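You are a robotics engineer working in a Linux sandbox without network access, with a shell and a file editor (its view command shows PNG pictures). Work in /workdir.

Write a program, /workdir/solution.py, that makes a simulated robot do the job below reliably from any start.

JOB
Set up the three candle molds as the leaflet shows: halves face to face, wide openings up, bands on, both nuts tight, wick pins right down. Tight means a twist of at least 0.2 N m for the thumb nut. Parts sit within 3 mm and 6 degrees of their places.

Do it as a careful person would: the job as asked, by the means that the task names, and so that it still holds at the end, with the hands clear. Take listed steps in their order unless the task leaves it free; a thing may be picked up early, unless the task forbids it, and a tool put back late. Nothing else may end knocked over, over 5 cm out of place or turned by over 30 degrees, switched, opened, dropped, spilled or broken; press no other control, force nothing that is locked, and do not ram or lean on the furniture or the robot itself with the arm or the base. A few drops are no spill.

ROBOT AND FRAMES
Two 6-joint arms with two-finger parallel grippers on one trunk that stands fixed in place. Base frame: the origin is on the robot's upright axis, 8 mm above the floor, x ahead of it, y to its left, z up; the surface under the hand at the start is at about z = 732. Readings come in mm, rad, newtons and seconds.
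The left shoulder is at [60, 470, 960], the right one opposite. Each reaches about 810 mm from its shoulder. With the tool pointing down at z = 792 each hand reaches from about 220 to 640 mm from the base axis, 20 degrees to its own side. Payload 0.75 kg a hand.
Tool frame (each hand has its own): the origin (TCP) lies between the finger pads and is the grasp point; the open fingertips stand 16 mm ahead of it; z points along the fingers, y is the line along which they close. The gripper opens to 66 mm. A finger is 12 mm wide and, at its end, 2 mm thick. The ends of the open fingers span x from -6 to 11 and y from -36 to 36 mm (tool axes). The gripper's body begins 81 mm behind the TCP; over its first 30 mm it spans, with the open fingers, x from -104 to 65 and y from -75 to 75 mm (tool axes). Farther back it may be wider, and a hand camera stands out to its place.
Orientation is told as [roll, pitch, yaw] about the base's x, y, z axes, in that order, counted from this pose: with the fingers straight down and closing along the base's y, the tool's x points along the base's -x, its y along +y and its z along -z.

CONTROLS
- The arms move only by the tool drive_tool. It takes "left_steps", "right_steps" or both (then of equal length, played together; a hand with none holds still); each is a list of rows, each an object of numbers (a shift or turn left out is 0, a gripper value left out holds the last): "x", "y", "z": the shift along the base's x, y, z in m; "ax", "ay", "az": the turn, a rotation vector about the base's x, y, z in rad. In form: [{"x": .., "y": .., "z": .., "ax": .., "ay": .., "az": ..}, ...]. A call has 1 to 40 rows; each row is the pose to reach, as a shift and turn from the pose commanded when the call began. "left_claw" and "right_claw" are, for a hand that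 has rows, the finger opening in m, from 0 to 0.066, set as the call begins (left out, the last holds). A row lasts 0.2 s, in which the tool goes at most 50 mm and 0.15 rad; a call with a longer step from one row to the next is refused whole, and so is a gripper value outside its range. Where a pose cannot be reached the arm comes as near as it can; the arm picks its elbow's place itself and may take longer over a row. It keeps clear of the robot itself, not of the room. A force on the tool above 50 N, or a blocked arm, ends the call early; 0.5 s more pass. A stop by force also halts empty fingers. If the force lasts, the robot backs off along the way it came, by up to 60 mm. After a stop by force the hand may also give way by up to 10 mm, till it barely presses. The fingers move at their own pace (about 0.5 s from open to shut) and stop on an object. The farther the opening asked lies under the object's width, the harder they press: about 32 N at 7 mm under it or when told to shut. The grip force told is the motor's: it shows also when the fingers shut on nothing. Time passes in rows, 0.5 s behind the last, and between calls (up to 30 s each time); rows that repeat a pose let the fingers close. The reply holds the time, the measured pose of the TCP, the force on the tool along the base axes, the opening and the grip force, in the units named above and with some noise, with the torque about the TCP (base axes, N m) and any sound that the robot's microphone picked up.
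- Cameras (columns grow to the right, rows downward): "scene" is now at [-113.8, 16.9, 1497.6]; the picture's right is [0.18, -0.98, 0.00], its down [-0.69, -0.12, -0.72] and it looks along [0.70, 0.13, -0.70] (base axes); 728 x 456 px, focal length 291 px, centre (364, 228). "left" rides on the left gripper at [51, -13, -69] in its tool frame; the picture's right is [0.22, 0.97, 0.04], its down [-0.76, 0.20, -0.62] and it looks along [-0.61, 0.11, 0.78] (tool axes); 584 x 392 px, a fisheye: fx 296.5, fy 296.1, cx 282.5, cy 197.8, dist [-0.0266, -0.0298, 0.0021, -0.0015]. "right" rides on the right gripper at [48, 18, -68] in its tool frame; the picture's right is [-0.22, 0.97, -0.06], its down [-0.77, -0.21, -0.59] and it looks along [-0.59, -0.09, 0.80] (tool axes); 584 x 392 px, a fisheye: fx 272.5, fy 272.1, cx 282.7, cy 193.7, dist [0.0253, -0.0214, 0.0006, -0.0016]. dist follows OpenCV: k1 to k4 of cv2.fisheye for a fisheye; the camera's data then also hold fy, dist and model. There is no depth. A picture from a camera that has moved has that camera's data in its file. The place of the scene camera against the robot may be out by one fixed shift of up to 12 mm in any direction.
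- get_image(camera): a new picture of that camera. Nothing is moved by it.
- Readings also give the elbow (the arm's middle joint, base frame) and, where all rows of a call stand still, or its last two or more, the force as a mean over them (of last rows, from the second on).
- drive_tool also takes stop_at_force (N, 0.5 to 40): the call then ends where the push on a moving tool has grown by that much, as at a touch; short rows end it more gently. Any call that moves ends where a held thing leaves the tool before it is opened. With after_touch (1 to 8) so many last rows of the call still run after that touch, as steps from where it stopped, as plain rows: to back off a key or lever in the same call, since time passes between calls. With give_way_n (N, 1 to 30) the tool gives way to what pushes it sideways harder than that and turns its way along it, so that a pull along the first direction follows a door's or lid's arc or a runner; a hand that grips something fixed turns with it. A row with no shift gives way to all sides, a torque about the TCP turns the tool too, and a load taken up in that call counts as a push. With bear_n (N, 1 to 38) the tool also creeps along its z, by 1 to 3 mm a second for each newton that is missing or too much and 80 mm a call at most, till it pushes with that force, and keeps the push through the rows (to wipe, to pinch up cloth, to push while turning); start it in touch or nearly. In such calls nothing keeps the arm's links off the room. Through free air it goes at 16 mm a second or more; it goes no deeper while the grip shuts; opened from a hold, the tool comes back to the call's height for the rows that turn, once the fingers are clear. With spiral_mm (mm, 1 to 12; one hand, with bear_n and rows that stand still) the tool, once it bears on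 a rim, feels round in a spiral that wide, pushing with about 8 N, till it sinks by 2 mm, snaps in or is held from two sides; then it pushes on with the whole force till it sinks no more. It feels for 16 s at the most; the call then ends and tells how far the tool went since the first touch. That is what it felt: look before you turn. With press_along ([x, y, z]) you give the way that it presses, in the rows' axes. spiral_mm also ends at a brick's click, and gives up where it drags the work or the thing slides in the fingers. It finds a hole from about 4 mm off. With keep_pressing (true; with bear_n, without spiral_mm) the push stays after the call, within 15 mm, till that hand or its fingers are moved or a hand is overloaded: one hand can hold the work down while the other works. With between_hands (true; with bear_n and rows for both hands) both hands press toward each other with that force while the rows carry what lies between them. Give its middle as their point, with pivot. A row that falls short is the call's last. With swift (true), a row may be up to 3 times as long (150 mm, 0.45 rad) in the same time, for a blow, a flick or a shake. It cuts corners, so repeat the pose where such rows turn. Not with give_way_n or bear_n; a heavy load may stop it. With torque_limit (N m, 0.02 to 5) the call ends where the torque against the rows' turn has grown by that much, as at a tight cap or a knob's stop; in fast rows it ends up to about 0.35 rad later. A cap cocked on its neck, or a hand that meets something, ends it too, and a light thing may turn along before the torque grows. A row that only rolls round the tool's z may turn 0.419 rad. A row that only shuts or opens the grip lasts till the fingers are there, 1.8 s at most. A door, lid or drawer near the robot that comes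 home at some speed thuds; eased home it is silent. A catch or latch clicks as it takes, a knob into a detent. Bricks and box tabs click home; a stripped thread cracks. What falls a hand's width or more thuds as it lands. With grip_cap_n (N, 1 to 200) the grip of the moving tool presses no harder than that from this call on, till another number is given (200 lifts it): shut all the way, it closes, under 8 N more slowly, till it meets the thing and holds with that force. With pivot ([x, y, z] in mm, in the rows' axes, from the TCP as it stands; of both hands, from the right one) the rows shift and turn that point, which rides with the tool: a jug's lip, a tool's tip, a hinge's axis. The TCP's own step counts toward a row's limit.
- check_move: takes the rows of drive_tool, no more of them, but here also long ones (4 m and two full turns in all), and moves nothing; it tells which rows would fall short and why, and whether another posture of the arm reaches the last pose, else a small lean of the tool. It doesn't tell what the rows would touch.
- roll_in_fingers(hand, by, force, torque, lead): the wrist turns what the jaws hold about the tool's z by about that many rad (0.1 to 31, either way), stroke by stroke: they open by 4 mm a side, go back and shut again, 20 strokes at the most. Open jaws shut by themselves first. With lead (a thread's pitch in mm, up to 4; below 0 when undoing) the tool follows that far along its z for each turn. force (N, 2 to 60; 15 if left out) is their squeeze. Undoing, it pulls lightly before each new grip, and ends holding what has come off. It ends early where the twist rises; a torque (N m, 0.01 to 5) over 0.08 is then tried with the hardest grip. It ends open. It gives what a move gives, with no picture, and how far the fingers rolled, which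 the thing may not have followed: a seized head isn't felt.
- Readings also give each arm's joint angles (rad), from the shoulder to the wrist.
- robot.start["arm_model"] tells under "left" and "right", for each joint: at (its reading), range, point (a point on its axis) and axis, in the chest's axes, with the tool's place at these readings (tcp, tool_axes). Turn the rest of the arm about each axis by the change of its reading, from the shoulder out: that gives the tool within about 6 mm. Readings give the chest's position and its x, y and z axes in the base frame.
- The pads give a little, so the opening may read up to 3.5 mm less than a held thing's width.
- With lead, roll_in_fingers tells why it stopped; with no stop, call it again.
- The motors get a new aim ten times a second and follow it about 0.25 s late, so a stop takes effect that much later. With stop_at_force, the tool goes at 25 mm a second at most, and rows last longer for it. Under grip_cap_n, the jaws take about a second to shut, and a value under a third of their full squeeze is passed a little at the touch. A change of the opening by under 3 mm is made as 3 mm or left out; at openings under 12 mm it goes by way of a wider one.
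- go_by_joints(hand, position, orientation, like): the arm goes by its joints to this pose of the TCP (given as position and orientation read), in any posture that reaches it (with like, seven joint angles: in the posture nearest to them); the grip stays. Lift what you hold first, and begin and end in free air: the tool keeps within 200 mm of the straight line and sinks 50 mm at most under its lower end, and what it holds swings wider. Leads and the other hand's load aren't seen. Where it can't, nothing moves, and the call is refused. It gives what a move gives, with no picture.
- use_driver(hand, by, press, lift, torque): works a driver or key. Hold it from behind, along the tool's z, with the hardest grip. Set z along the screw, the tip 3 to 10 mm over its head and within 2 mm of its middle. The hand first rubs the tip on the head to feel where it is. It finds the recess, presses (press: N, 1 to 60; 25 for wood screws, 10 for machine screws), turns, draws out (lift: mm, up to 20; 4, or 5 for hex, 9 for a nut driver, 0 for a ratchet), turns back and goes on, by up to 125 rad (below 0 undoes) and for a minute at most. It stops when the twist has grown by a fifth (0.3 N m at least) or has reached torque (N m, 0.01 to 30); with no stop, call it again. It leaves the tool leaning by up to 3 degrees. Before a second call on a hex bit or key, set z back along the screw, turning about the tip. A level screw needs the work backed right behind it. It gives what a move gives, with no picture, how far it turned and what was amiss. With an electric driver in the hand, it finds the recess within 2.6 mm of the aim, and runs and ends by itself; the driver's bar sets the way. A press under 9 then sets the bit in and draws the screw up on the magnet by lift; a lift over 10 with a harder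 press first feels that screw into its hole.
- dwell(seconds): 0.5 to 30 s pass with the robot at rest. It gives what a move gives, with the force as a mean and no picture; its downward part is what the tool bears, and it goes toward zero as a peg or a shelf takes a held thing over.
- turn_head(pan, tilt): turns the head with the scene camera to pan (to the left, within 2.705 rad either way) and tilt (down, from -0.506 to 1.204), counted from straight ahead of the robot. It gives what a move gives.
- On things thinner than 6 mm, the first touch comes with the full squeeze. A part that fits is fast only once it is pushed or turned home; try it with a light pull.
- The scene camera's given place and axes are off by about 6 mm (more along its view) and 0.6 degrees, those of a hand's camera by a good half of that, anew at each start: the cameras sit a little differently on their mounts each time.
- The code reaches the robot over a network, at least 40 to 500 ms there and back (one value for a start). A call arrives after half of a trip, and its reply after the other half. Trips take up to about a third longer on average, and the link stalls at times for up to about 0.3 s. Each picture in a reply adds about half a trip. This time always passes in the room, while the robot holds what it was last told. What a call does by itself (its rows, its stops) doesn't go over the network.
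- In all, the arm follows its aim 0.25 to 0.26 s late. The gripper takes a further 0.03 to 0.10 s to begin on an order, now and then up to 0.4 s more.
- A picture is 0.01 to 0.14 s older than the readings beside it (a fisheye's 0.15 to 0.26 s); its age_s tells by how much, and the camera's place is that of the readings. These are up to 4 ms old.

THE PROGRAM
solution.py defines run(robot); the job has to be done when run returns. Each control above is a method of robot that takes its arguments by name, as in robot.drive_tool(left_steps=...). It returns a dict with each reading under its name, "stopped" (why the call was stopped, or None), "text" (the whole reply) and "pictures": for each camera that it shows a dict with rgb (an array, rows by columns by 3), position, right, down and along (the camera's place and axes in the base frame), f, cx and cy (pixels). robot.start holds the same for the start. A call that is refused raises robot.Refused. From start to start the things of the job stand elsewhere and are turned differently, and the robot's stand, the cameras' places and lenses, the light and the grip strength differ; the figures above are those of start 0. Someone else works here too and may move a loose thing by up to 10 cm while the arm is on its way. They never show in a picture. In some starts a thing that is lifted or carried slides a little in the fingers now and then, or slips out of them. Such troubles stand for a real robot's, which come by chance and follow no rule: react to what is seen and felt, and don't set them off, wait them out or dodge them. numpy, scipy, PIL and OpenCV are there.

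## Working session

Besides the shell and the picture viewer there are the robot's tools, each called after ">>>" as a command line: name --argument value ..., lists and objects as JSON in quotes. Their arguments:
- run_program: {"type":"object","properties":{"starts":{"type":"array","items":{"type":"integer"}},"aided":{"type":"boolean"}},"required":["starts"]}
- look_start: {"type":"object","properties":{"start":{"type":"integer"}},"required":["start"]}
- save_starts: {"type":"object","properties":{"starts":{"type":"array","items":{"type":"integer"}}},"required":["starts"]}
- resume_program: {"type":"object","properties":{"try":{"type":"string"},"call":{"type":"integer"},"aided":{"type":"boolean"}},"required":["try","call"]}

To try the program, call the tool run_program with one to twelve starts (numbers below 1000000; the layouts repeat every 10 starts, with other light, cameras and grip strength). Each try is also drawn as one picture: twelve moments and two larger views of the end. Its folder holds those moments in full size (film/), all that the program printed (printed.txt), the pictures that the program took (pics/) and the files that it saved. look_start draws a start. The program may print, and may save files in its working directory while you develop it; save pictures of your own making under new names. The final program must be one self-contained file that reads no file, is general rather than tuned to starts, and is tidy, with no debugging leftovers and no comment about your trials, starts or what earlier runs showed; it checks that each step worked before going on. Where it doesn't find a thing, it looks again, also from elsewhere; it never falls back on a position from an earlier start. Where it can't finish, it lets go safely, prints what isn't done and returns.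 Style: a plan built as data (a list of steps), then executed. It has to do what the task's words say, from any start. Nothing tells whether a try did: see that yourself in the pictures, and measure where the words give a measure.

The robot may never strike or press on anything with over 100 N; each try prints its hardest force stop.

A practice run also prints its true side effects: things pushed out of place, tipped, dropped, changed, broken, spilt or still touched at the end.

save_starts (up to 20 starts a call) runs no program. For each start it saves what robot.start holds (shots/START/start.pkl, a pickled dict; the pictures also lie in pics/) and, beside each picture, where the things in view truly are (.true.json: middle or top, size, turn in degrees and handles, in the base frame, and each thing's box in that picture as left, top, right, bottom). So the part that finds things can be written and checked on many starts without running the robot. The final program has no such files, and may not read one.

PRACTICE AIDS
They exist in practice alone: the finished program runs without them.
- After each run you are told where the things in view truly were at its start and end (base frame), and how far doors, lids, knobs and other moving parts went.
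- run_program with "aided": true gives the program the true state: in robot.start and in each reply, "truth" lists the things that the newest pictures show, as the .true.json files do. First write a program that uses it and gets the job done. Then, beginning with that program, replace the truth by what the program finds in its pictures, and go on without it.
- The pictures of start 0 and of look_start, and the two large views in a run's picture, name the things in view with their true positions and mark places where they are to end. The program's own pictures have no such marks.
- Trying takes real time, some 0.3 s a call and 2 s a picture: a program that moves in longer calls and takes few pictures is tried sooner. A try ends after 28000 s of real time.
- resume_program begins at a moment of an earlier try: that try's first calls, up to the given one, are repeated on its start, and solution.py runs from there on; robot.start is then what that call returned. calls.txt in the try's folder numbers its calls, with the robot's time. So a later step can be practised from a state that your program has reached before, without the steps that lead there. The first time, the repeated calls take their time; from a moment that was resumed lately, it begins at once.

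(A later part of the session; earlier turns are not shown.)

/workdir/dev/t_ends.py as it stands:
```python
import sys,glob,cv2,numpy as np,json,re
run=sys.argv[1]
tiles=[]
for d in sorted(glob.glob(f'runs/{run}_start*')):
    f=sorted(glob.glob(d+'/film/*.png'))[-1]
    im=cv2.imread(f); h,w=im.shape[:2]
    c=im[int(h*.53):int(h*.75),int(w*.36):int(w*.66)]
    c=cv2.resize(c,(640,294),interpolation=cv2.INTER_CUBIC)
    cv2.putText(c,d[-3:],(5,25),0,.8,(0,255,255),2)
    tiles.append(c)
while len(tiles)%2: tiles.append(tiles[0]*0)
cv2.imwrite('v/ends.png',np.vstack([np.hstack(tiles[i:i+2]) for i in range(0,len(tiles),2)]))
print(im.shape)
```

View /workdir/v/leaf.png

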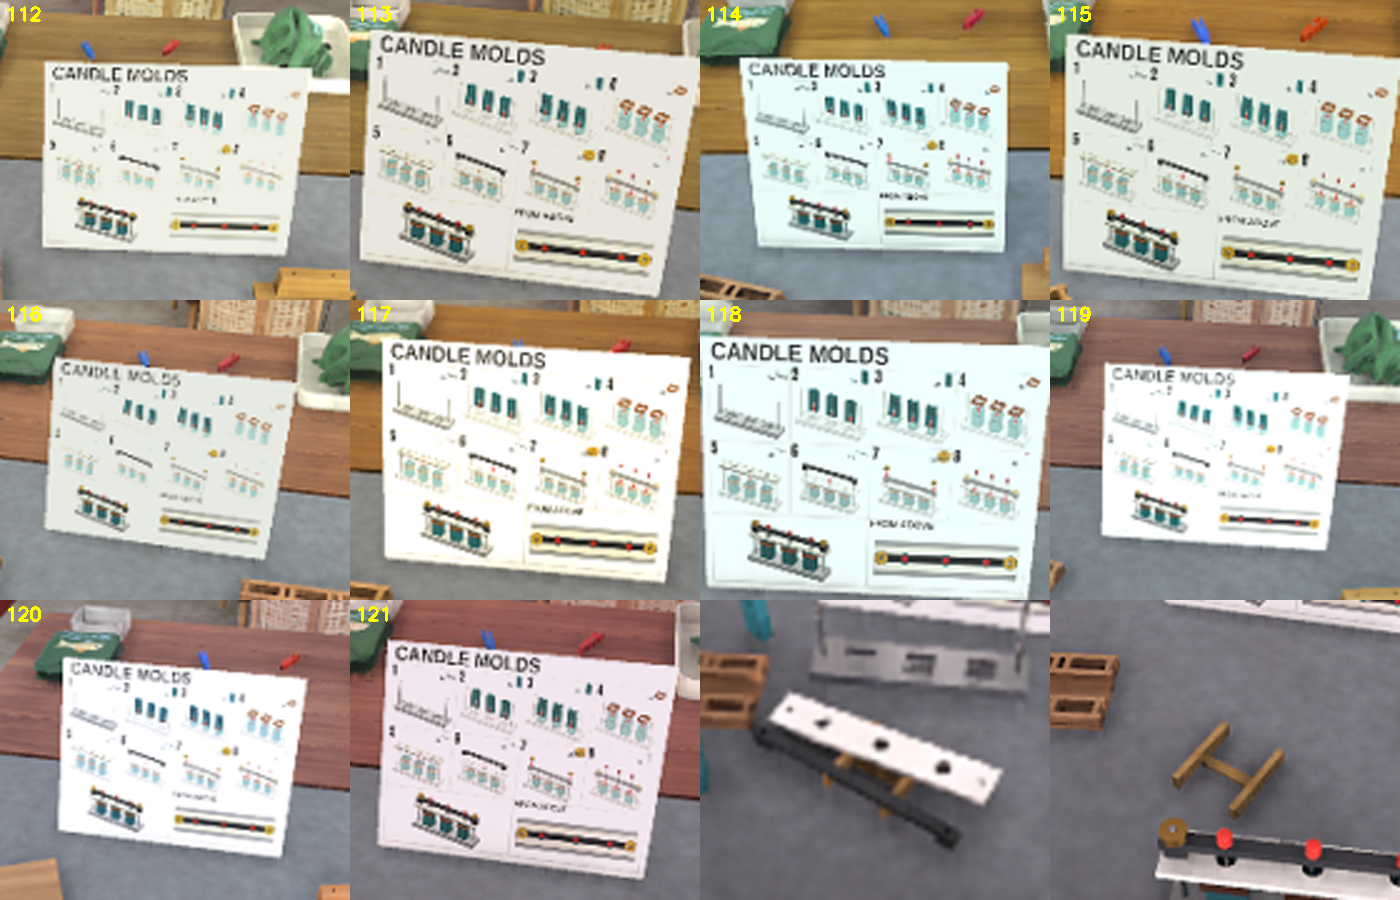

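>>> run_program --starts '[122,123,124,125,126,127,128,129,130,131]'

```text
start 122: the program ran to its end; ended at 2981 s after 1321 calls; force stops 0; side effects: none; picture: runs/051_start122/film.png
truly, at the start (base frame, mm): mold base middle [549.0, -9.0, 814.0], turned -86.0 degrees; mold half middle [262.0, 206.0, 784.0], turned 0.0 degrees; mold half middle [416.0, 225.0, 784.0], turned 128.0 degrees; mold half middle [429.0, 415.0, 784.0], turned -92.0 degrees; mold half middle [719.0, 194.0, 784.0], turned 141.0 degrees; mold half middle [709.0, 273.0, 784.0], turned -76.0 degrees; mold half middle [281.0, 93.0, 784.0], turned -101.0 degrees; mold band middle [523.0, -273.0, 754.0], turned 32.0 degrees; wick pin middle [595.0, -290.0, 817.0], turned -88.0 degrees; mold band middle [526.0, -359.0, 754.0], turned 78.0 degrees; wick pin middle [597.0, -352.0, 817.0], turned -88.0 degrees; mold band middle [496.0, -447.0, 754.0], turned 122.0 degrees; wick pin middle [598.0, -413.0, 817.0], turned -88.0 degrees; pouring plate middle [456.0, 26.0, 764.0], turned 105.0 degrees; pin bridge middle [364.0, -127.0, 757.0], turned -100.0 degrees; thumb nut middle [477.0, -305.0, 754.0], turned 95.0 degrees
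truly, at the end (base frame, mm): mold base middle [269.0, 13.0, 814.0], turned -91.0 degrees; mold half middle [280.0, 13.0, 793.0], turned -91.0 degrees; mold half middle [282.0, 99.0, 793.0], turned -91.0 degrees; mold half middle [278.0, -73.0, 793.0], turned -91.0 degrees; mold half middle [255.0, -73.0, 793.0], turned 89.0 degrees; mold half middle [257.0, 13.0, 793.0], turned 89.0 degrees; mold half middle [259.0, 100.0, 793.0], turned 89.0 degrees; mold band middle [268.0, 13.0, 821.0], turned 89.0 degrees; wick pin middle [266.0, -74.0, 819.0], turned 167.0 degrees; mold band middle [267.0, -72.0, 821.0], turned -91.0 degrees; wick pin middle [270.0, 14.0, 819.0], turned 15.0 degrees; mold band middle [270.0, 100.0, 821.0], turned 88.0 degrees; wick pin middle [270.0, 99.0, 819.0], turned 94.0 degrees; pouring plate middle [269.0, 13.0, 843.0], turned 89.0 degrees; pin bridge middle [269.0, 13.0, 860.0], turned 89.0 degrees; thumb nut middle [265.0, -125.0, 880.0], turned 80.0 degrees
Setback in 'bring the base within reach': a move ended early: out of reach
Setback in 'bring the base within reach': a move ended early: stopped in row 7 (left hand): the held thing left the tool; the commanded pose is now the measured one
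Setback in 'slide the left band on': the band doesn't go in
The molds are set up.

start 123: the program ran to its end; ended at 2010 s after 965 calls; force stops 0; side effects: none; picture: runs/051_start123/film.png
truly, at the start (base frame, mm): mold base middle [568.0, 20.0, 815.0], turned -86.0 degrees; mold half middle [741.0, 288.0, 786.0], turned 16.0 degrees; mold half middle [677.0, 63.0, 786.0], turned 120.0 degrees; mold half middle [460.0, 380.0, 786.0], turned 176.0 degrees; mold half middle [712.0, 343.0, 786.0], turned -170.0 degrees; mold half middle [575.0, 493.0, 786.0], turned 16.0 degrees; mold half middle [430.0, 272.0, 786.0], turned -22.0 degrees; mold band middle [517.0, -232.0, 755.0], turned 42.0 degrees; wick pin middle [590.0, -243.0, 818.0], turned -83.0 degrees; mold band middle [515.0, -309.0, 755.0], turned -159.0 degrees; wick pin middle [598.0, -304.0, 818.0], turned -83.0 degrees; mold band middle [487.0, -425.0, 753.0], turned -168.0 degrees; wick pin middle [606.0, -364.0, 818.0], turned -83.0 degrees; pouring plate middle [490.0, -15.0, 765.0], turned -82.0 degrees; pin bridge middle [327.0, 113.0, 753.0], turned 80.0 degrees; thumb nut middle [481.0, -257.0, 755.0], turned 123.0 degrees
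truly, at the end (base frame, mm): mold base middle [267.0, 14.0, 815.0], turned -90.0 degrees; mold half middle [257.0, 15.0, 794.0], turned 90.0 degrees; mold half middle [257.0, -71.0, 794.0], turned 90.0 degrees; mold half middle [256.0, 101.0, 794.0], turned 90.0 degrees; mold half middle [279.0, -71.0, 794.0], turned -90.0 degrees; mold half middle [279.0, 15.0, 794.0], turned -90.0 degrees; mold band middle [269.0, -71.0, 822.0], turned -90.0 degrees; wick pin middle [267.0, -73.0, 820.0], turned 64.0 degrees; mold band middle [268.0, 15.0, 822.0], turned -90.0 degrees; wick pin middle [269.0, 15.0, 820.0], turned -13.0 degrees; mold band middle [268.0, 101.0, 822.0], turned 90.0 degrees; wick pin middle [268.0, 101.0, 820.0], turned 2.0 degrees; pouring plate middle [268.0, 14.0, 843.0], turned -90.0 degrees; pin bridge middle [268.0, 14.0, 861.0], turned -90.0 degrees; thumb nut middle [268.0, -123.0, 881.0], turned -69.0 degrees; thumb nut middle [267.0, 151.0, 881.0], turned -22.0 degrees
The molds are set up.

start 124: the program ran to its end; ended at 2820 s after 1153 calls; force stops 0; side effects: none; picture: runs/051_start124/film.png
truly, at the start (base frame, mm): mold base middle [533.0, 200.0, 810.0], turned -84.0 degrees; mold half middle [330.0, 487.0, 781.0], turned -77.0 degrees; mold half middle [635.0, 493.0, 781.0], turned -51.0 degrees; mold half middle [432.0, 429.0, 789.0], turned -100.0 degrees; mold half middle [308.0, 334.0, 781.0], turned -77.0 degrees; mold half middle [663.0, 616.0, 781.0], turned -116.0 degrees; mold half middle [591.0, 268.0, 781.0], turned 100.0 degrees; mold band middle [556.0, -18.0, 751.0], turned -133.0 degrees; wick pin middle [607.0, -23.0, 813.0], turned -86.0 degrees; mold band middle [532.0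, -82.0, 751.0], turned 164.0 degrees; wick pin middle [611.0, -83.0, 813.0], turned -86.0 degrees; mold band middle [612.0, -276.0, 743.0], turned 31.0 degrees; wick pin middle [615.0, -142.0, 813.0], turned -86.0 degrees; pouring plate middle [417.0, 182.0, 761.0], turned -105.0 degrees; pin bridge middle [296.0, 60.0, 749.0], turned -71.0 degrees; thumb nut middle [409.0, -32.0, 743.0], turned -7.0 degrees
truly, at the end (base frame, mm): mold base middle [259.0, 19.0, 810.0], turned -89.0 degrees; mold half middle [247.0, 103.0, 789.0], turned 91.0 degrees; mold half middle [250.0, -66.0, 789.0], turned 91.0 degrees; mold half middle [272.0, -66.0, 789.0], turned -89.0 degrees; mold half middle [269.0, 103.0, 789.0], turned -89.0 degrees; mold half middle [249.0, 19.0, 789.0], turned 91.0 degrees; mold half middle [271.0, 19.0, 789.0], turned -89.0 degrees; mold band middle [261.0, -65.0, 817.0], turned -89.0 degrees; wick pin middle [260.0, -66.0, 815.0], turned -108.0 degrees; mold band middle [260.0, 20.0, 817.0], turned 91.0 degrees; wick pin middle [259.0, 20.0, 815.0], turned -122.0 degrees; mold band middle [258.0, 103.0, 817.0], turned 91.0 degrees; wick pin middle [258.0, 103.0, 815.0], turned 1.0 degrees; pouring plate middle [260.0, 19.0, 837.0], turned -89.0 degrees; pin bridge middle [260.0, 19.0, 854.0], turned 91.0 degrees; thumb nut middle [261.0, -116.0, 874.0], turned 160.0 degrees
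Setback in 'set the left nut on its stud': something is in the fingers' way
Setback in 'set the left nut on its stud': something is in the fingers' way
The molds are set up.

start 125: the program ran to its end; ended at 2337 s after 1030 calls; force stops 0; side effects: none; picture: runs/051_start125/film.png
truly, at the start (base frame, mm): mold base middle [546.0, 66.0, 805.0], turned -93.0 degrees; mold half middle [325.0, 393.0, 778.0], turned -158.0 degrees; mold half middle [449.0, 591.0, 778.0], turned -2.0 degrees; mold half middle [359.0, 243.0, 778.0], turned -175.0 degrees; mold half middle [566.0, 446.0, 785.0], turned -61.0 degrees; mold half middle [639.0, 79.0, 778.0], turned -146.0 degrees; mold half middle [433.0, 278.0, 778.0], turned 176.0 degrees; mold band middle [538.0, -162.0, 749.0], turned 104.0 degrees; wick pin middle [590.0, -187.0, 807.0], turned -94.0 degrees; mold band middle [534.0, -257.0, 749.0], turned 76.0 degrees; wick pin middle [585.0, -243.0, 807.0], turned -94.0 degrees; mold band middle [577.0, -358.0, 747.0], turned 112.0 degrees; wick pin middle [581.0, -299.0, 807.0], turned -94.0 degrees; pouring plate middle [462.0, 55.0, 761.0], turned -91.0 degrees; pin bridge middle [317.0, 20.0, 748.0], turned -85.0 degrees; thumb nut middle [427.0, -181.0, 742.0], turned -109.0 degrees
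truly, at the end (base frame, mm): mold base middle [271.0, 18.0, 805.0], turned -90.0 degrees; mold half middle [261.0, 18.0, 785.0], turned 90.0 degrees; mold half middle [282.0, -62.0, 785.0], turned -90.0 degrees; mold half middle [261.0, 98.0, 785.0], turned 90.0 degrees; mold half middle [282.0, 18.0, 785.0], turned -90.0 degrees; mold half middle [261.0, -62.0, 785.0], turned 90.0 degrees; mold half middle [282.0, 98.0, 785.0], turned -90.0 degrees; mold band middle [272.0, -62.0, 811.0], turned 90.0 degrees; wick pin middle [271.0, 18.0, 809.0], turned 24.0 degrees; mold band middle [271.0, 19.0, 811.0], turned -90.0 degrees; wick pin middle [272.0, 98.0, 809.0], turned 64.0 degrees; mold band middle [272.0, 98.0, 811.0], turned 90.0 degrees; wick pin middle [271.0, -63.0, 809.0], turned 98.0 degrees; pouring plate middle [271.0, 18.0, 831.0], turned 90.0 degrees; pin bridge middle [271.0, 17.0, 847.0], turned 90.0 degrees; thumb nut middle [271.0, -109.0, 865.0], turned 53.0 degrees
The molds are set up.

start 126: the program ran to its end; ended at 2652 s after 1146 calls; force stops 0; side effects: none; picture: runs/051_start126/film.png
truly, at the start (base frame, mm): mold base middle [579.0, 121.0, 824.0], turned -104.0 degrees; mold half middle [455.0, 451.0, 795.0], turned -137.0 degrees; mold half middle [421.0, 292.0, 795.0], turned -24.0 degrees; mold half middle [519.0, -278.0, 803.0], turned -95.0 degrees; mold half middle [418.0, 542.0, 795.0], turned 173.0 degrees; mold half middle [683.0, 165.0, 795.0], turned 31.0 degrees; mold half middle [762.0, 317.0, 795.0], turned -13.0 degrees; mold band middle [564.0, 494.0, 765.0], turned -76.0 degrees; wick pin middle [628.0, 486.0, 827.0], turned -83.0 degrees; mold band middle [583.0, 392.0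, 765.0], turned -100.0 degrees; wick pin middle [635.0, 426.0, 827.0], turned -83.0 degrees; mold band middle [521.0, -383.0, 757.0], turned -110.0 degrees; wick pin middle [642.0, 366.0, 827.0], turned -83.0 degrees; pouring plate middle [451.0, 104.0, 775.0], turned 106.0 degrees; pin bridge middle [349.0, 27.0, 767.0], turned -98.0 degrees; thumb nut middle [453.0, -172.0, 757.0], turned -177.0 degrees
truly, at the end (base frame, mm): mold base middle [275.0, 14.0, 824.0], turned -91.0 degrees; mold half middle [286.0, 14.0, 803.0], turned -91.0 degrees; mold half middle [287.0, 100.0, 803.0], turned -91.0 degrees; mold half middle [264.0, 14.0, 803.0], turned 89.0 degrees; mold half middle [285.0, -72.0, 803.0], turned -91.0 degrees; mold half middle [265.0, 100.0, 803.0], turned 89.0 degrees; mold half middle [263.0, -72.0, 803.0], turned 89.0 degrees; mold band middle [275.0, 14.0, 831.0], turned 90.0 degrees; wick pin middle [274.0, -73.0, 829.0], turned -43.0 degrees; mold band middle [274.0, -72.0, 831.0], turned 89.0 degrees; wick pin middle [275.0, 13.0, 829.0], turned -9.0 degrees; mold band middle [276.0, 101.0, 831.0], turned 89.0 degrees; wick pin middle [277.0, 99.0, 829.0], turned -87.0 degrees; pouring plate middle [275.0, 13.0, 852.0], turned 89.0 degrees; pin bridge middle [275.0, 13.0, 869.0], turned 89.0 degrees; thumb nut middle [273.0, -122.0, 890.0], turned -173.0 degrees
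Setback in 'stand the right rear half in the base': the half has slipped out
Setback in 'slide the left band on': something is in the hand's way
The molds are set up.

start 127: the program ran to its end; ended at 2727 s after 988 calls; force stops 0; side effects: none; picture: runs/051_start127/film.png
truly, at the start (base frame, mm): mold base middle [592.0, 153.0, 827.0], turned -101.0 degrees; mold half middle [703.0, 459.0, 796.0], turned 76.0 degrees; mold half middle [341.0, 423.0, 796.0], turned -3.0 degrees; mold half middle [295.0, 128.0, 796.0], turned -135.0 degrees; mold half middle [633.0, 543.0, 804.0], turned -94.0 degrees; mold half middle [780.0, 437.0, 796.0], turned 80.0 degrees; mold half middle [431.0, 398.0, 796.0], turned 142.0 degrees; mold band middle [532.0, -97.0, 763.0], turned 43.0 degrees; wick pin middle [612.0, -89.0, 830.0], turned -75.0 degrees; mold band middle [558.0, -170.0, 763.0], turned 94.0 degrees; wick pin middle [628.0, -151.0, 830.0], turned -75.0 degrees; mold band middle [525.0, -319.0, 760.0], turned 20.0 degrees; wick pin middle [645.0, -213.0, 830.0], turned -75.0 degrees; pouring plate middle [472.0, 160.0, 773.0], turned 92.0 degrees; pin bridge middle [400.0, 128.0, 768.0], turned 100.0 degrees; thumb nut middle [484.0, -149.0, 763.0], turned 142.0 degrees
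truly, at the end (base frame, mm): mold base middle [262.0, 15.0, 827.0], turned -91.0 degrees; mold half middle [252.0, 107.0, 804.0], turned 89.0 degrees; mold half middle [250.0, 15.0, 804.0], turned 89.0 degrees; mold half middle [275.0, 14.0, 804.0], turned -91.0 degrees; mold half middle [272.0, -76.0, 804.0], turned -91.0 degrees; mold half middle [248.0, -76.0, 804.0], turned 89.0 degrees; mold half middle [276.0, 106.0, 804.0], turned -91.0 degrees; mold band middle [262.0, 15.0, 834.0], turned 89.0 degrees; wick pin middle [261.0, -76.0, 832.0], turned -104.0 degrees; mold band middle [260.0, -76.0, 834.0], turned -91.0 degrees; wick pin middle [265.0, 107.0, 832.0], turned 25.0 degrees; mold band middle [264.0, 108.0, 834.0], turned -92.0 degrees; wick pin middle [263.0, 15.0, 832.0], turned 30.0 degrees; pouring plate middle [262.0, 14.0, 857.0], turned -92.0 degrees; pin bridge middle [263.0, 14.0, 875.0], turned -91.0 degrees; thumb nut middle [266.0, 160.0, 896.0], turned -13.0 degrees
Setback in 'bring the base within reach': the nut isn't where it was
Setback in 'slide the middle band on': the band has slipped out
The molds are set up.

start 128: the program ran to its end; ended at 3383 s after 1373 calls; force stops 0; side effects: none; picture: runs/051_start128/film.png
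truly, at the start (base frame, mm): mold base middle [635.0, 86.0, 822.0], turned 90.0 degrees; mold half middle [613.0, 574.0, 792.0], turned 164.0 degrees; mold half middle [768.0, 416.0, 792.0], turned -89.0 degrees; mold half middle [414.0, 198.0, 792.0], turned -94.0 degrees; mold half middle [681.0, 377.0, 792.0], turned -103.0 degrees; mold half middle [411.0, 309.0, 792.0], turned -110.0 degrees; mold half middle [401.0, 373.0, 792.0], turned 167.0 degrees; mold band middle [575.0, -164.0, 761.0], turned 147.0 degrees; wick pin middle [672.0, -176.0, 825.0], turned -91.0 degrees; mold band middle [610.0, -258.0, 761.0], turned 95.0 degrees; wick pin middle [672.0, -238.0, 825.0], turned -91.0 degrees; mold band middle [561.0, -346.0, 761.0], turned 94.0 degrees; wick pin middle [671.0, -300.0, 825.0], turned -91.0 degrees; pouring plate middle [485.0, 82.0, 771.0], turned -83.0 degrees; pin bridge middle [364.0, -50.0, 759.0], turned -86.0 degrees; thumb nut middle [550.0, -216.0, 761.0], turned -112.0 degrees
truly, at the end (base frame, mm): mold base middle [266.0, 14.0, 822.0], turned 90.0 degrees; mold half middle [279.0, -74.0, 800.0], turned -90.0 degrees; mold half middle [256.0, -74.0, 800.0], turned 90.0 degrees; mold half middle [278.0, 15.0, 800.0], turned -90.0 degrees; mold half middle [255.0, 15.0, 800.0], turned 90.0 degrees; mold half middle [255.0, 103.0, 800.0], turned 90.0 degrees; mold half middle [278.0, 103.0, 800.0], turned -90.0 degrees; mold band middle [267.0, -75.0, 829.0], turned -90.0 degrees; wick pin middle [268.0, -73.0, 827.0], turned 1.0 degrees; mold band middle [267.0, 15.0, 829.0], turned -90.0 degrees; wick pin middle [267.0, 103.0, 827.0], turned 14.0 degrees; mold band middle [267.0, 103.0, 829.0], turned 90.0 degrees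; wick pin middle [268.0, 15.0, 827.0], turned -62.0 degrees; pouring plate middle [266.0, 14.0, 851.0], turned 90.0 degrees; pin bridge middle [267.0, 14.0, 868.0], turned 90.0 degrees; thumb nut middle [267.0, -125.0, 889.0], turned 141.0 degrees
Setback in 'bring the base within reach': the bridge isn't where it was
Setback in 'bring the base within reach': the base is too heavy this far out
Setback in 'bring the base within reach': the base is too heavy this far out
Setback in 'bring the base within reach': the base is too heavy this far out
The molds are set up.

start 129: the program ran to its end; ended at 3110 s after 1284 calls; force stops 0; side effects: none; picture: runs/051_start129/film.png
truly, at the start (base frame, mm): mold base middle [578.0, 53.0, 816.0], turned -91.0 degrees; mold half middle [791.0, 422.0, 788.0], turned -16.0 degrees; mold half middle [365.0, 325.0, 788.0], turned 56.0 degrees; mold half middle [438.0, 277.0, 788.0], turned -133.0 degrees; mold half middle [776.0, 251.0, 788.0], turned -57.0 degrees; mold half middle [669.0, 67.0, 788.0], turned 64.0 degrees; mold half middle [325.0, 171.0, 788.0], turned -139.0 degrees; mold band middle [476.0, -219.0, 758.0], turned -62.0 degrees; wick pin middle [585.0, -227.0, 819.0], turned -81.0 degrees; mold band middle [534.0, -296.0, 758.0], turned -167.0 degrees; wick pin middle [594.0, -286.0, 819.0], turned -81.0 degrees; mold band middle [533.0, -414.0, 756.0], turned 126.0 degrees; wick pin middle [603.0, -345.0, 819.0], turned -81.0 degrees; pouring plate middle [482.0, 22.0, 768.0], turned -86.0 degrees; pin bridge middle [392.0, 42.0, 763.0], turned 98.0 degrees; thumb nut middle [311.0, -101.0, 750.0], turned 0.0 degrees
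truly, at the end (base frame, mm): mold base middle [261.0, 13.0, 816.0], turned -92.0 degrees; mold half middle [252.0, 98.0, 795.0], turned 88.0 degrees; mold half middle [272.0, 13.0, 795.0], turned -92.0 degrees; mold half middle [270.0, -72.0, 795.0], turned -92.0 degrees; mold half middle [247.0, -71.0, 795.0], turned 88.0 degrees; mold half middle [250.0, 13.0, 795.0], turned 89.0 degrees; mold half middle [275.0, 97.0, 795.0], turned -92.0 degrees; mold band middle [262.0, 14.0, 823.0], turned -91.0 degrees; wick pin middle [259.0, -73.0, 821.0], turned 53.0 degrees; mold band middle [259.0, -71.0, 823.0], turned 88.0 degrees; wick pin middle [261.0, 13.0, 821.0], turned -12.0 degrees; mold band middle [264.0, 98.0, 823.0], turned 88.0 degrees; wick pin middle [264.0, 96.0, 821.0], turned 97.0 degrees; pouring plate middle [261.0, 12.0, 844.0], turned -92.0 degrees; pin bridge middle [261.0, 12.0, 861.0], turned -92.0 degrees; thumb nut middle [257.0, -121.0, 880.0], turned 59.0 degrees
Setback in 'set the left nut on its stud': the nut isn't where it was
Setback in 'tighten the right nut': the nut isn't where it was
Setback in 'tighten the right nut': the nut isn't where it was
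The molds are set up.

start 130: the program ran to its end; ended at 3121 s after 1205 calls; force stops 0; side effects: none; picture: runs/051_start130/film.png
truly, at the start (base frame, mm): mold base middle [582.0, 75.0, 803.0], turned -92.0 degrees; mold half middle [728.0, 307.0, 775.0], turned -81.0 degrees; mold half middle [488.0, 536.0, 775.0], turned 11.0 degrees; mold half middle [490.0, 269.0, 775.0], turned -49.0 degrees; mold half middle [728.0, 394.0, 775.0], turned -105.0 degrees; mold half middle [416.0, 403.0, 775.0], turned -94.0 degrees; mold half middle [429.0, 338.0, 775.0], turned -24.0 degrees; mold band middle [528.0, -135.0, 747.0], turned 62.0 degrees; wick pin middle [608.0, -167.0, 806.0], turned -91.0 degrees; mold band middle [529.0, -225.0, 747.0], turned -69.0 degrees; wick pin middle [630.0, -218.0, 806.0], turned -80.0 degrees; mold band middle [500.0, -392.0, 739.0], turned 105.0 degrees; wick pin middle [640.0, -274.0, 806.0], turned -100.0 degrees; pouring plate middle [440.0, 36.0, 757.0], turned 85.0 degrees; pin bridge middle [372.0, 61.0, 752.0], turned 84.0 degrees; thumb nut middle [424.0, -155.0, 739.0], turned 19.0 degrees
truly, at the end (base frame, mm): mold base middle [263.0, 22.0, 803.0], turned -88.0 degrees; mold half middle [256.0, -59.0, 783.0], turned 92.0 degrees; mold half middle [250.0, 104.0, 783.0], turned 92.0 degrees; mold half middle [271.0, 104.0, 783.0], turned -88.0 degrees; mold half middle [252.0, 22.0, 783.0], turned 92.0 degrees; mold half middle [277.0, -59.0, 783.0], turned -88.0 degrees; mold half middle [274.0, 22.0, 783.0], turned -88.0 degrees; mold band middle [266.0, -59.0, 810.0], turned -89.0 degrees; wick pin middle [262.0, 104.0, 808.0], turned 24.0 degrees; mold band middle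 [263.0, 23.0, 810.0], turned 92.0 degrees; wick pin middle [267.0, -60.0, 808.0], turned 80.0 degrees; mold band middle [261.0, 105.0, 810.0], turned 92.0 degrees; wick pin middle [264.0, 22.0, 808.0], turned -1.0 degrees; pouring plate middle [264.0, 22.0, 830.0], turned -88.0 degrees; pin bridge middle [264.0, 22.0, 846.0], turned -88.0 degrees; thumb nut middle [267.0, -108.0, 866.0], turned 159.0 degrees
Setback in 'set the left nut on its stud': the nut can't be put there as it is held
Setback in 'set the left nut on its stud': the nut doesn't sit right
Setback in 'set the right nut on its stud': the nut can't be put there as it is held
The molds are set up.

start 131: the program ran to its end; ended at 2344 s after 1009 calls; force stops 0; side effects: none; picture: runs/051_start131/film.png
truly, at the start (base frame, mm): mold base middle [636.0, 99.0, 805.0], turned -91.0 degrees; mold half middle [696.0, 346.0, 775.0], turned 50.0 degrees; mold half middle [421.0, 347.0, 775.0], turned -164.0 degrees; mold half middle [440.0, 438.0, 775.0], turned 122.0 degrees; mold half middle [604.0, 500.0, 783.0], turned -88.0 degrees; mold half middle [471.0, 579.0, 775.0], turned 158.0 degrees; mold half middle [722.0, 480.0, 775.0], turned 131.0 degrees; mold band middle [504.0, -142.0, 745.0], turned -165.0 degrees; wick pin middle [604.0, -153.0, 807.0], turned -85.0 degrees; mold band middle [547.0, -227.0, 745.0], turned 73.0 degrees; wick pin middle [610.0, -213.0, 807.0], turned -85.0 degrees; mold band middle [571.0, -333.0, 744.0], turned -164.0 degrees; wick pin middle [615.0, -273.0, 807.0], turned -85.0 degrees; pouring plate middle [479.0, 130.0, 755.0], turned 70.0 degrees; pin bridge middle [420.0, 158.0, 750.0], turned 63.0 degrees; thumb nut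 middle [406.0, -108.0, 737.0], turned -180.0 degrees
truly, at the end (base frame, mm): mold base middle [270.0, 9.0, 805.0], turned -92.0 degrees; mold half middle [260.0, 9.0, 783.0], turned 88.0 degrees; mold half middle [283.0, 94.0, 783.0], turned -92.0 degrees; mold half middle [282.0, 8.0, 783.0], turned -92.0 degrees; mold half middle [279.0, -77.0, 783.0], turned -92.0 degrees; mold half middle [261.0, 94.0, 783.0], turned 88.0 degrees; mold half middle [257.0, -76.0, 783.0], turned 88.0 degrees; mold band middle [271.0, 9.0, 811.0], turned 88.0 degrees; wick pin middle [273.0, 94.0, 809.0], turned 16.0 degrees; mold band middle [268.0, -76.0, 811.0], turned -92.0 degrees; wick pin middle [269.0, -78.0, 809.0], turned 104.0 degrees; mold band middle [272.0, 94.0, 812.0], turned -92.0 degrees; wick pin middle [271.0, 8.0, 809.0], turned -45.0 degrees; pouring plate middle [271.0, 8.0, 833.0], turned -92.0 degrees; pin bridge middle [271.0, 8.0, 850.0], turned -92.0 degrees; thumb nut middle [274.0, 144.0, 870.0], turned 169.0 degrees
Setback in 'slide the right band on': the band doesn't sit right
The molds are set up.
```

```bash
cd /workdir; md5sum solution.py runs/051_start122/solution.py; python3 dev/t_ends.py 051; grep -c Setback runs/05[01]_start*/printed.txt; grep -h "slipped\|left the tool" runs/05[01]_start*/printed.txt | wc -l; grep -l "slipped\|left the tool" runs/05[01]_start*/printed.txt
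```

```text
953b03b6c6f844182ce766244c999240  solution.py
953b03b6c6f844182ce766244c999240  runs/051_start122/solution.py
(400, 640, 3)
runs/050_start112/printed.txt:2
runs/050_start113/printed.txt:1
runs/050_start114/printed.txt:2
runs/050_start115/printed.txt:0
runs/050_start116/printed.txt:1
runs/050_start117/printed.txt:1
runs/050_start118/printed.txt:2
runs/050_start119/printed.txt:3
runs/050_start120/printed.txt:5
runs/050_start121/printed.txt:2
runs/051_start122/printed.txt:3
runs/051_start123/printed.txt:0
runs/051_start124/printed.txt:2
runs/051_start125/printed.txt:0
runs/051_start126/printed.txt:2
runs/051_start127/printed.txt:2
runs/051_start128/printed.txt:4
runs/051_start129/printed.txt:3
runs/051_start130/printed.txt:3
runs/051_start131/printed.txt:1
12
runs/050_start113/printed.txt
runs/050_start118/printed.txt
runs/050_start119/printed.txt
runs/050_start120/printed.txt
runs/050_start121/printed.txt
runs/051_start122/printed.txt
runs/051_start126/printed.txt
runs/051_start127/printed.txt
```

View /workdir/v/ends.png

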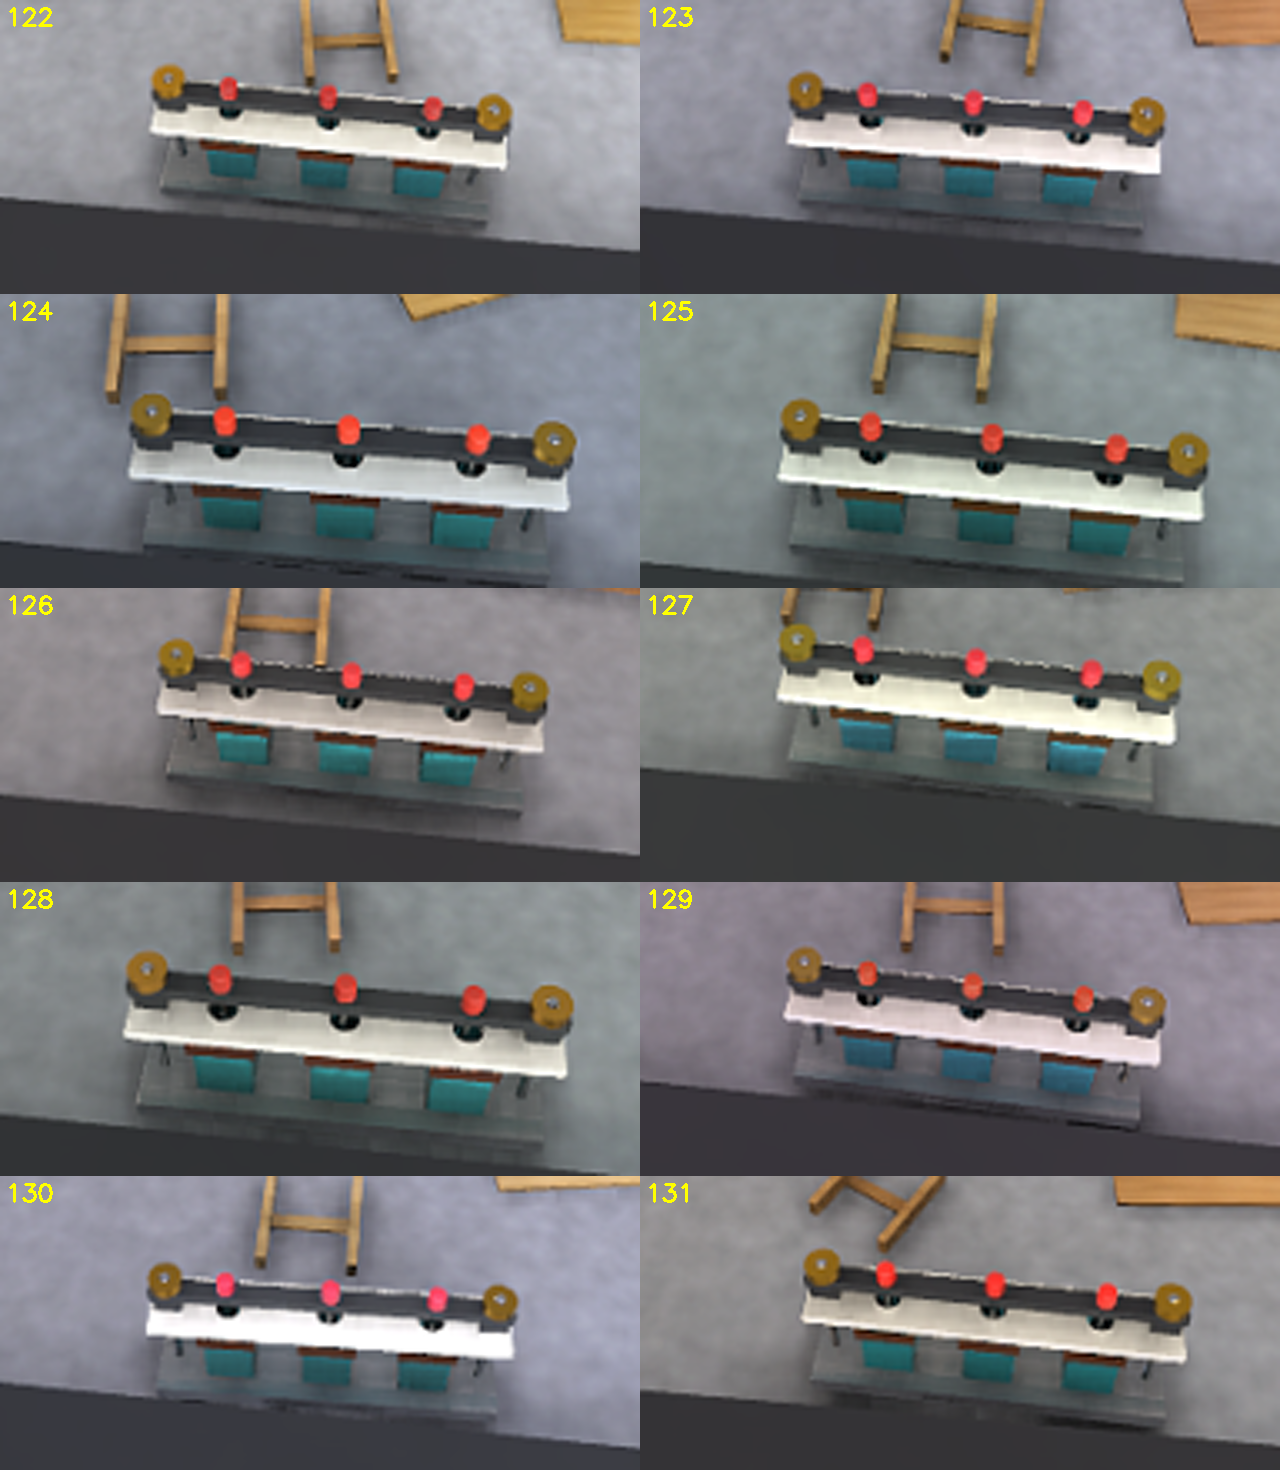

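View /workdir/runs/051_start122/film.png

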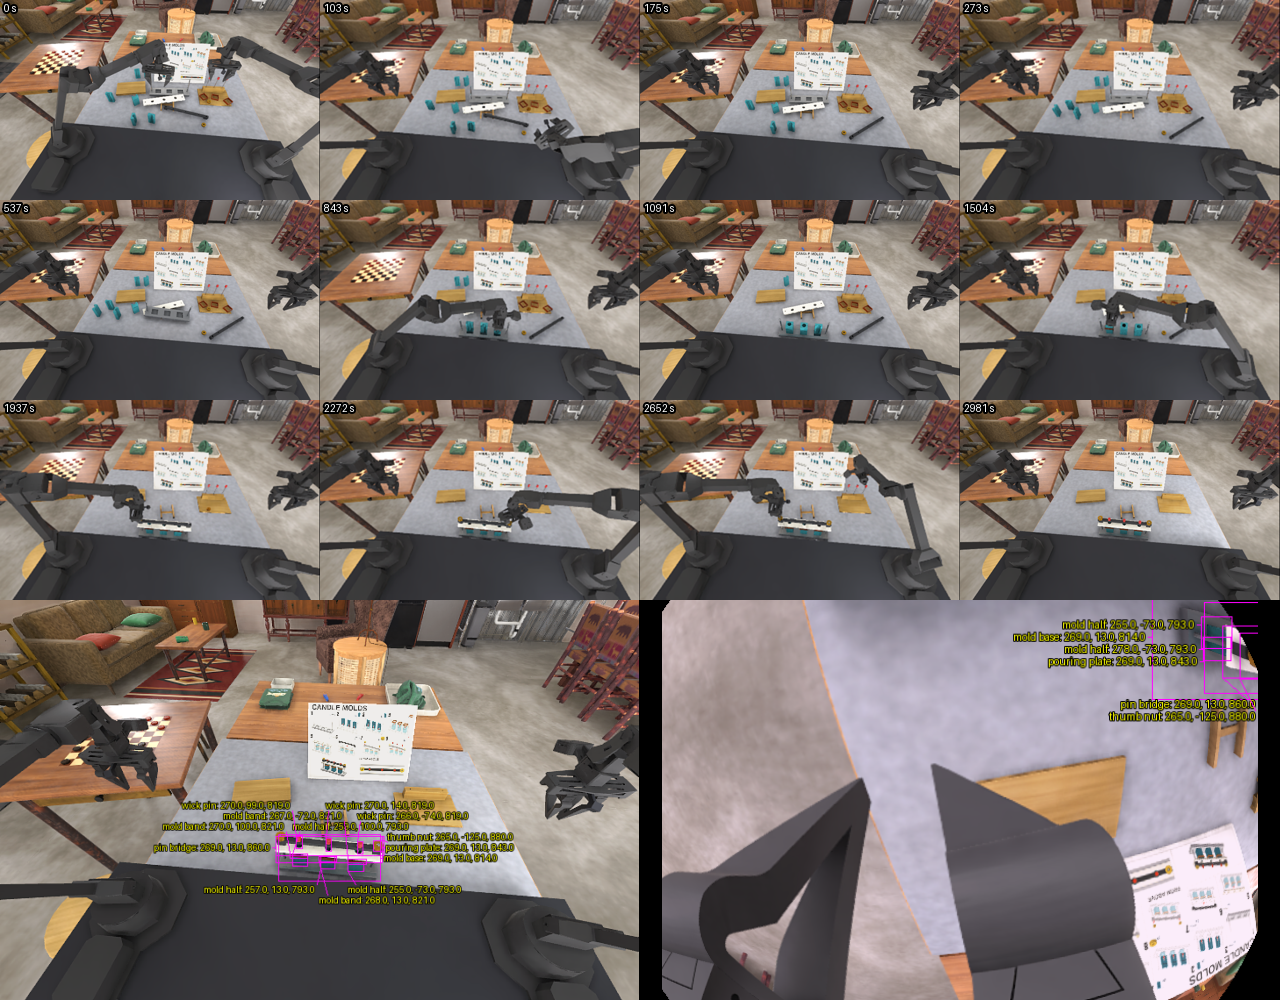

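```bash
cd /workdir; python3 -c "
import cv2,glob,numpy as np
fs=sorted(glob.glob('runs/051_start122/film/*'))[3:5]
cv2.imwrite('v/z.png',np.hstack([cv2.resize(cv2.imread(f)[160:280,260:420],None,fx=4,fy=4,interpolation=cv2.INTER_CUBIC) for f in fs]))"; grep -n -i "trial\|start [0-9]\|earlier\|debug\|TODO" solution.py; grep -n "^import\|^from" solution.py
```

```text
1174:        """Fit a part turned in other ways too, and keep the best; how far it was ahead in earlier pictures counts."""
7:import itertools
8:from collections import Counter, namedtuple
9:from contextlib import suppress
10:from functools import lru_cache
12:import cv2
13:import numpy as np
14:from scipy import ndimage
15:from scipy.linalg import block_diag
16:from scipy.spatial import ConvexHull, cKDTree
```

View /workdir/v/z.png

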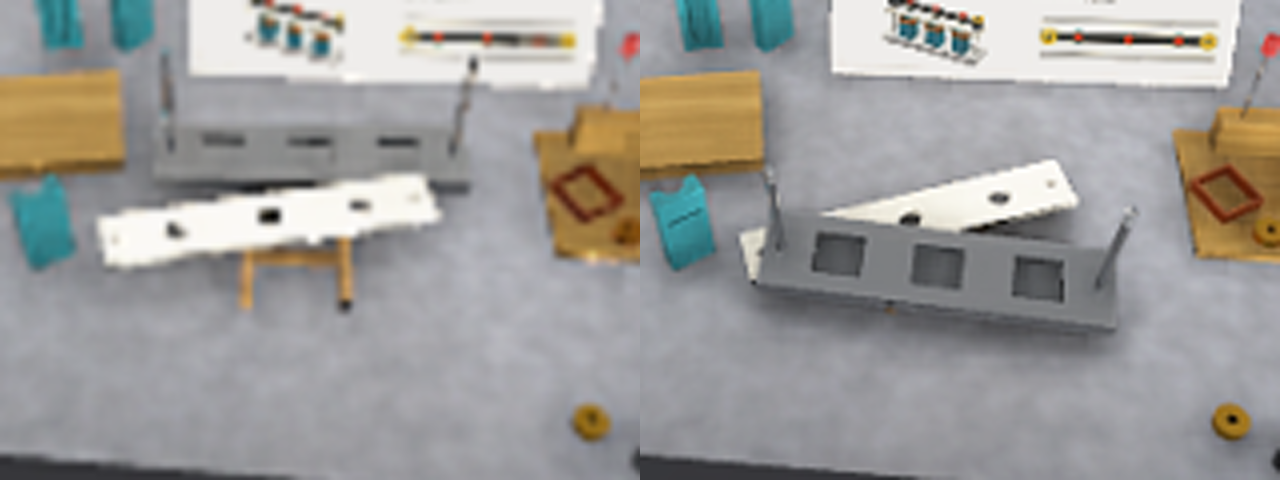

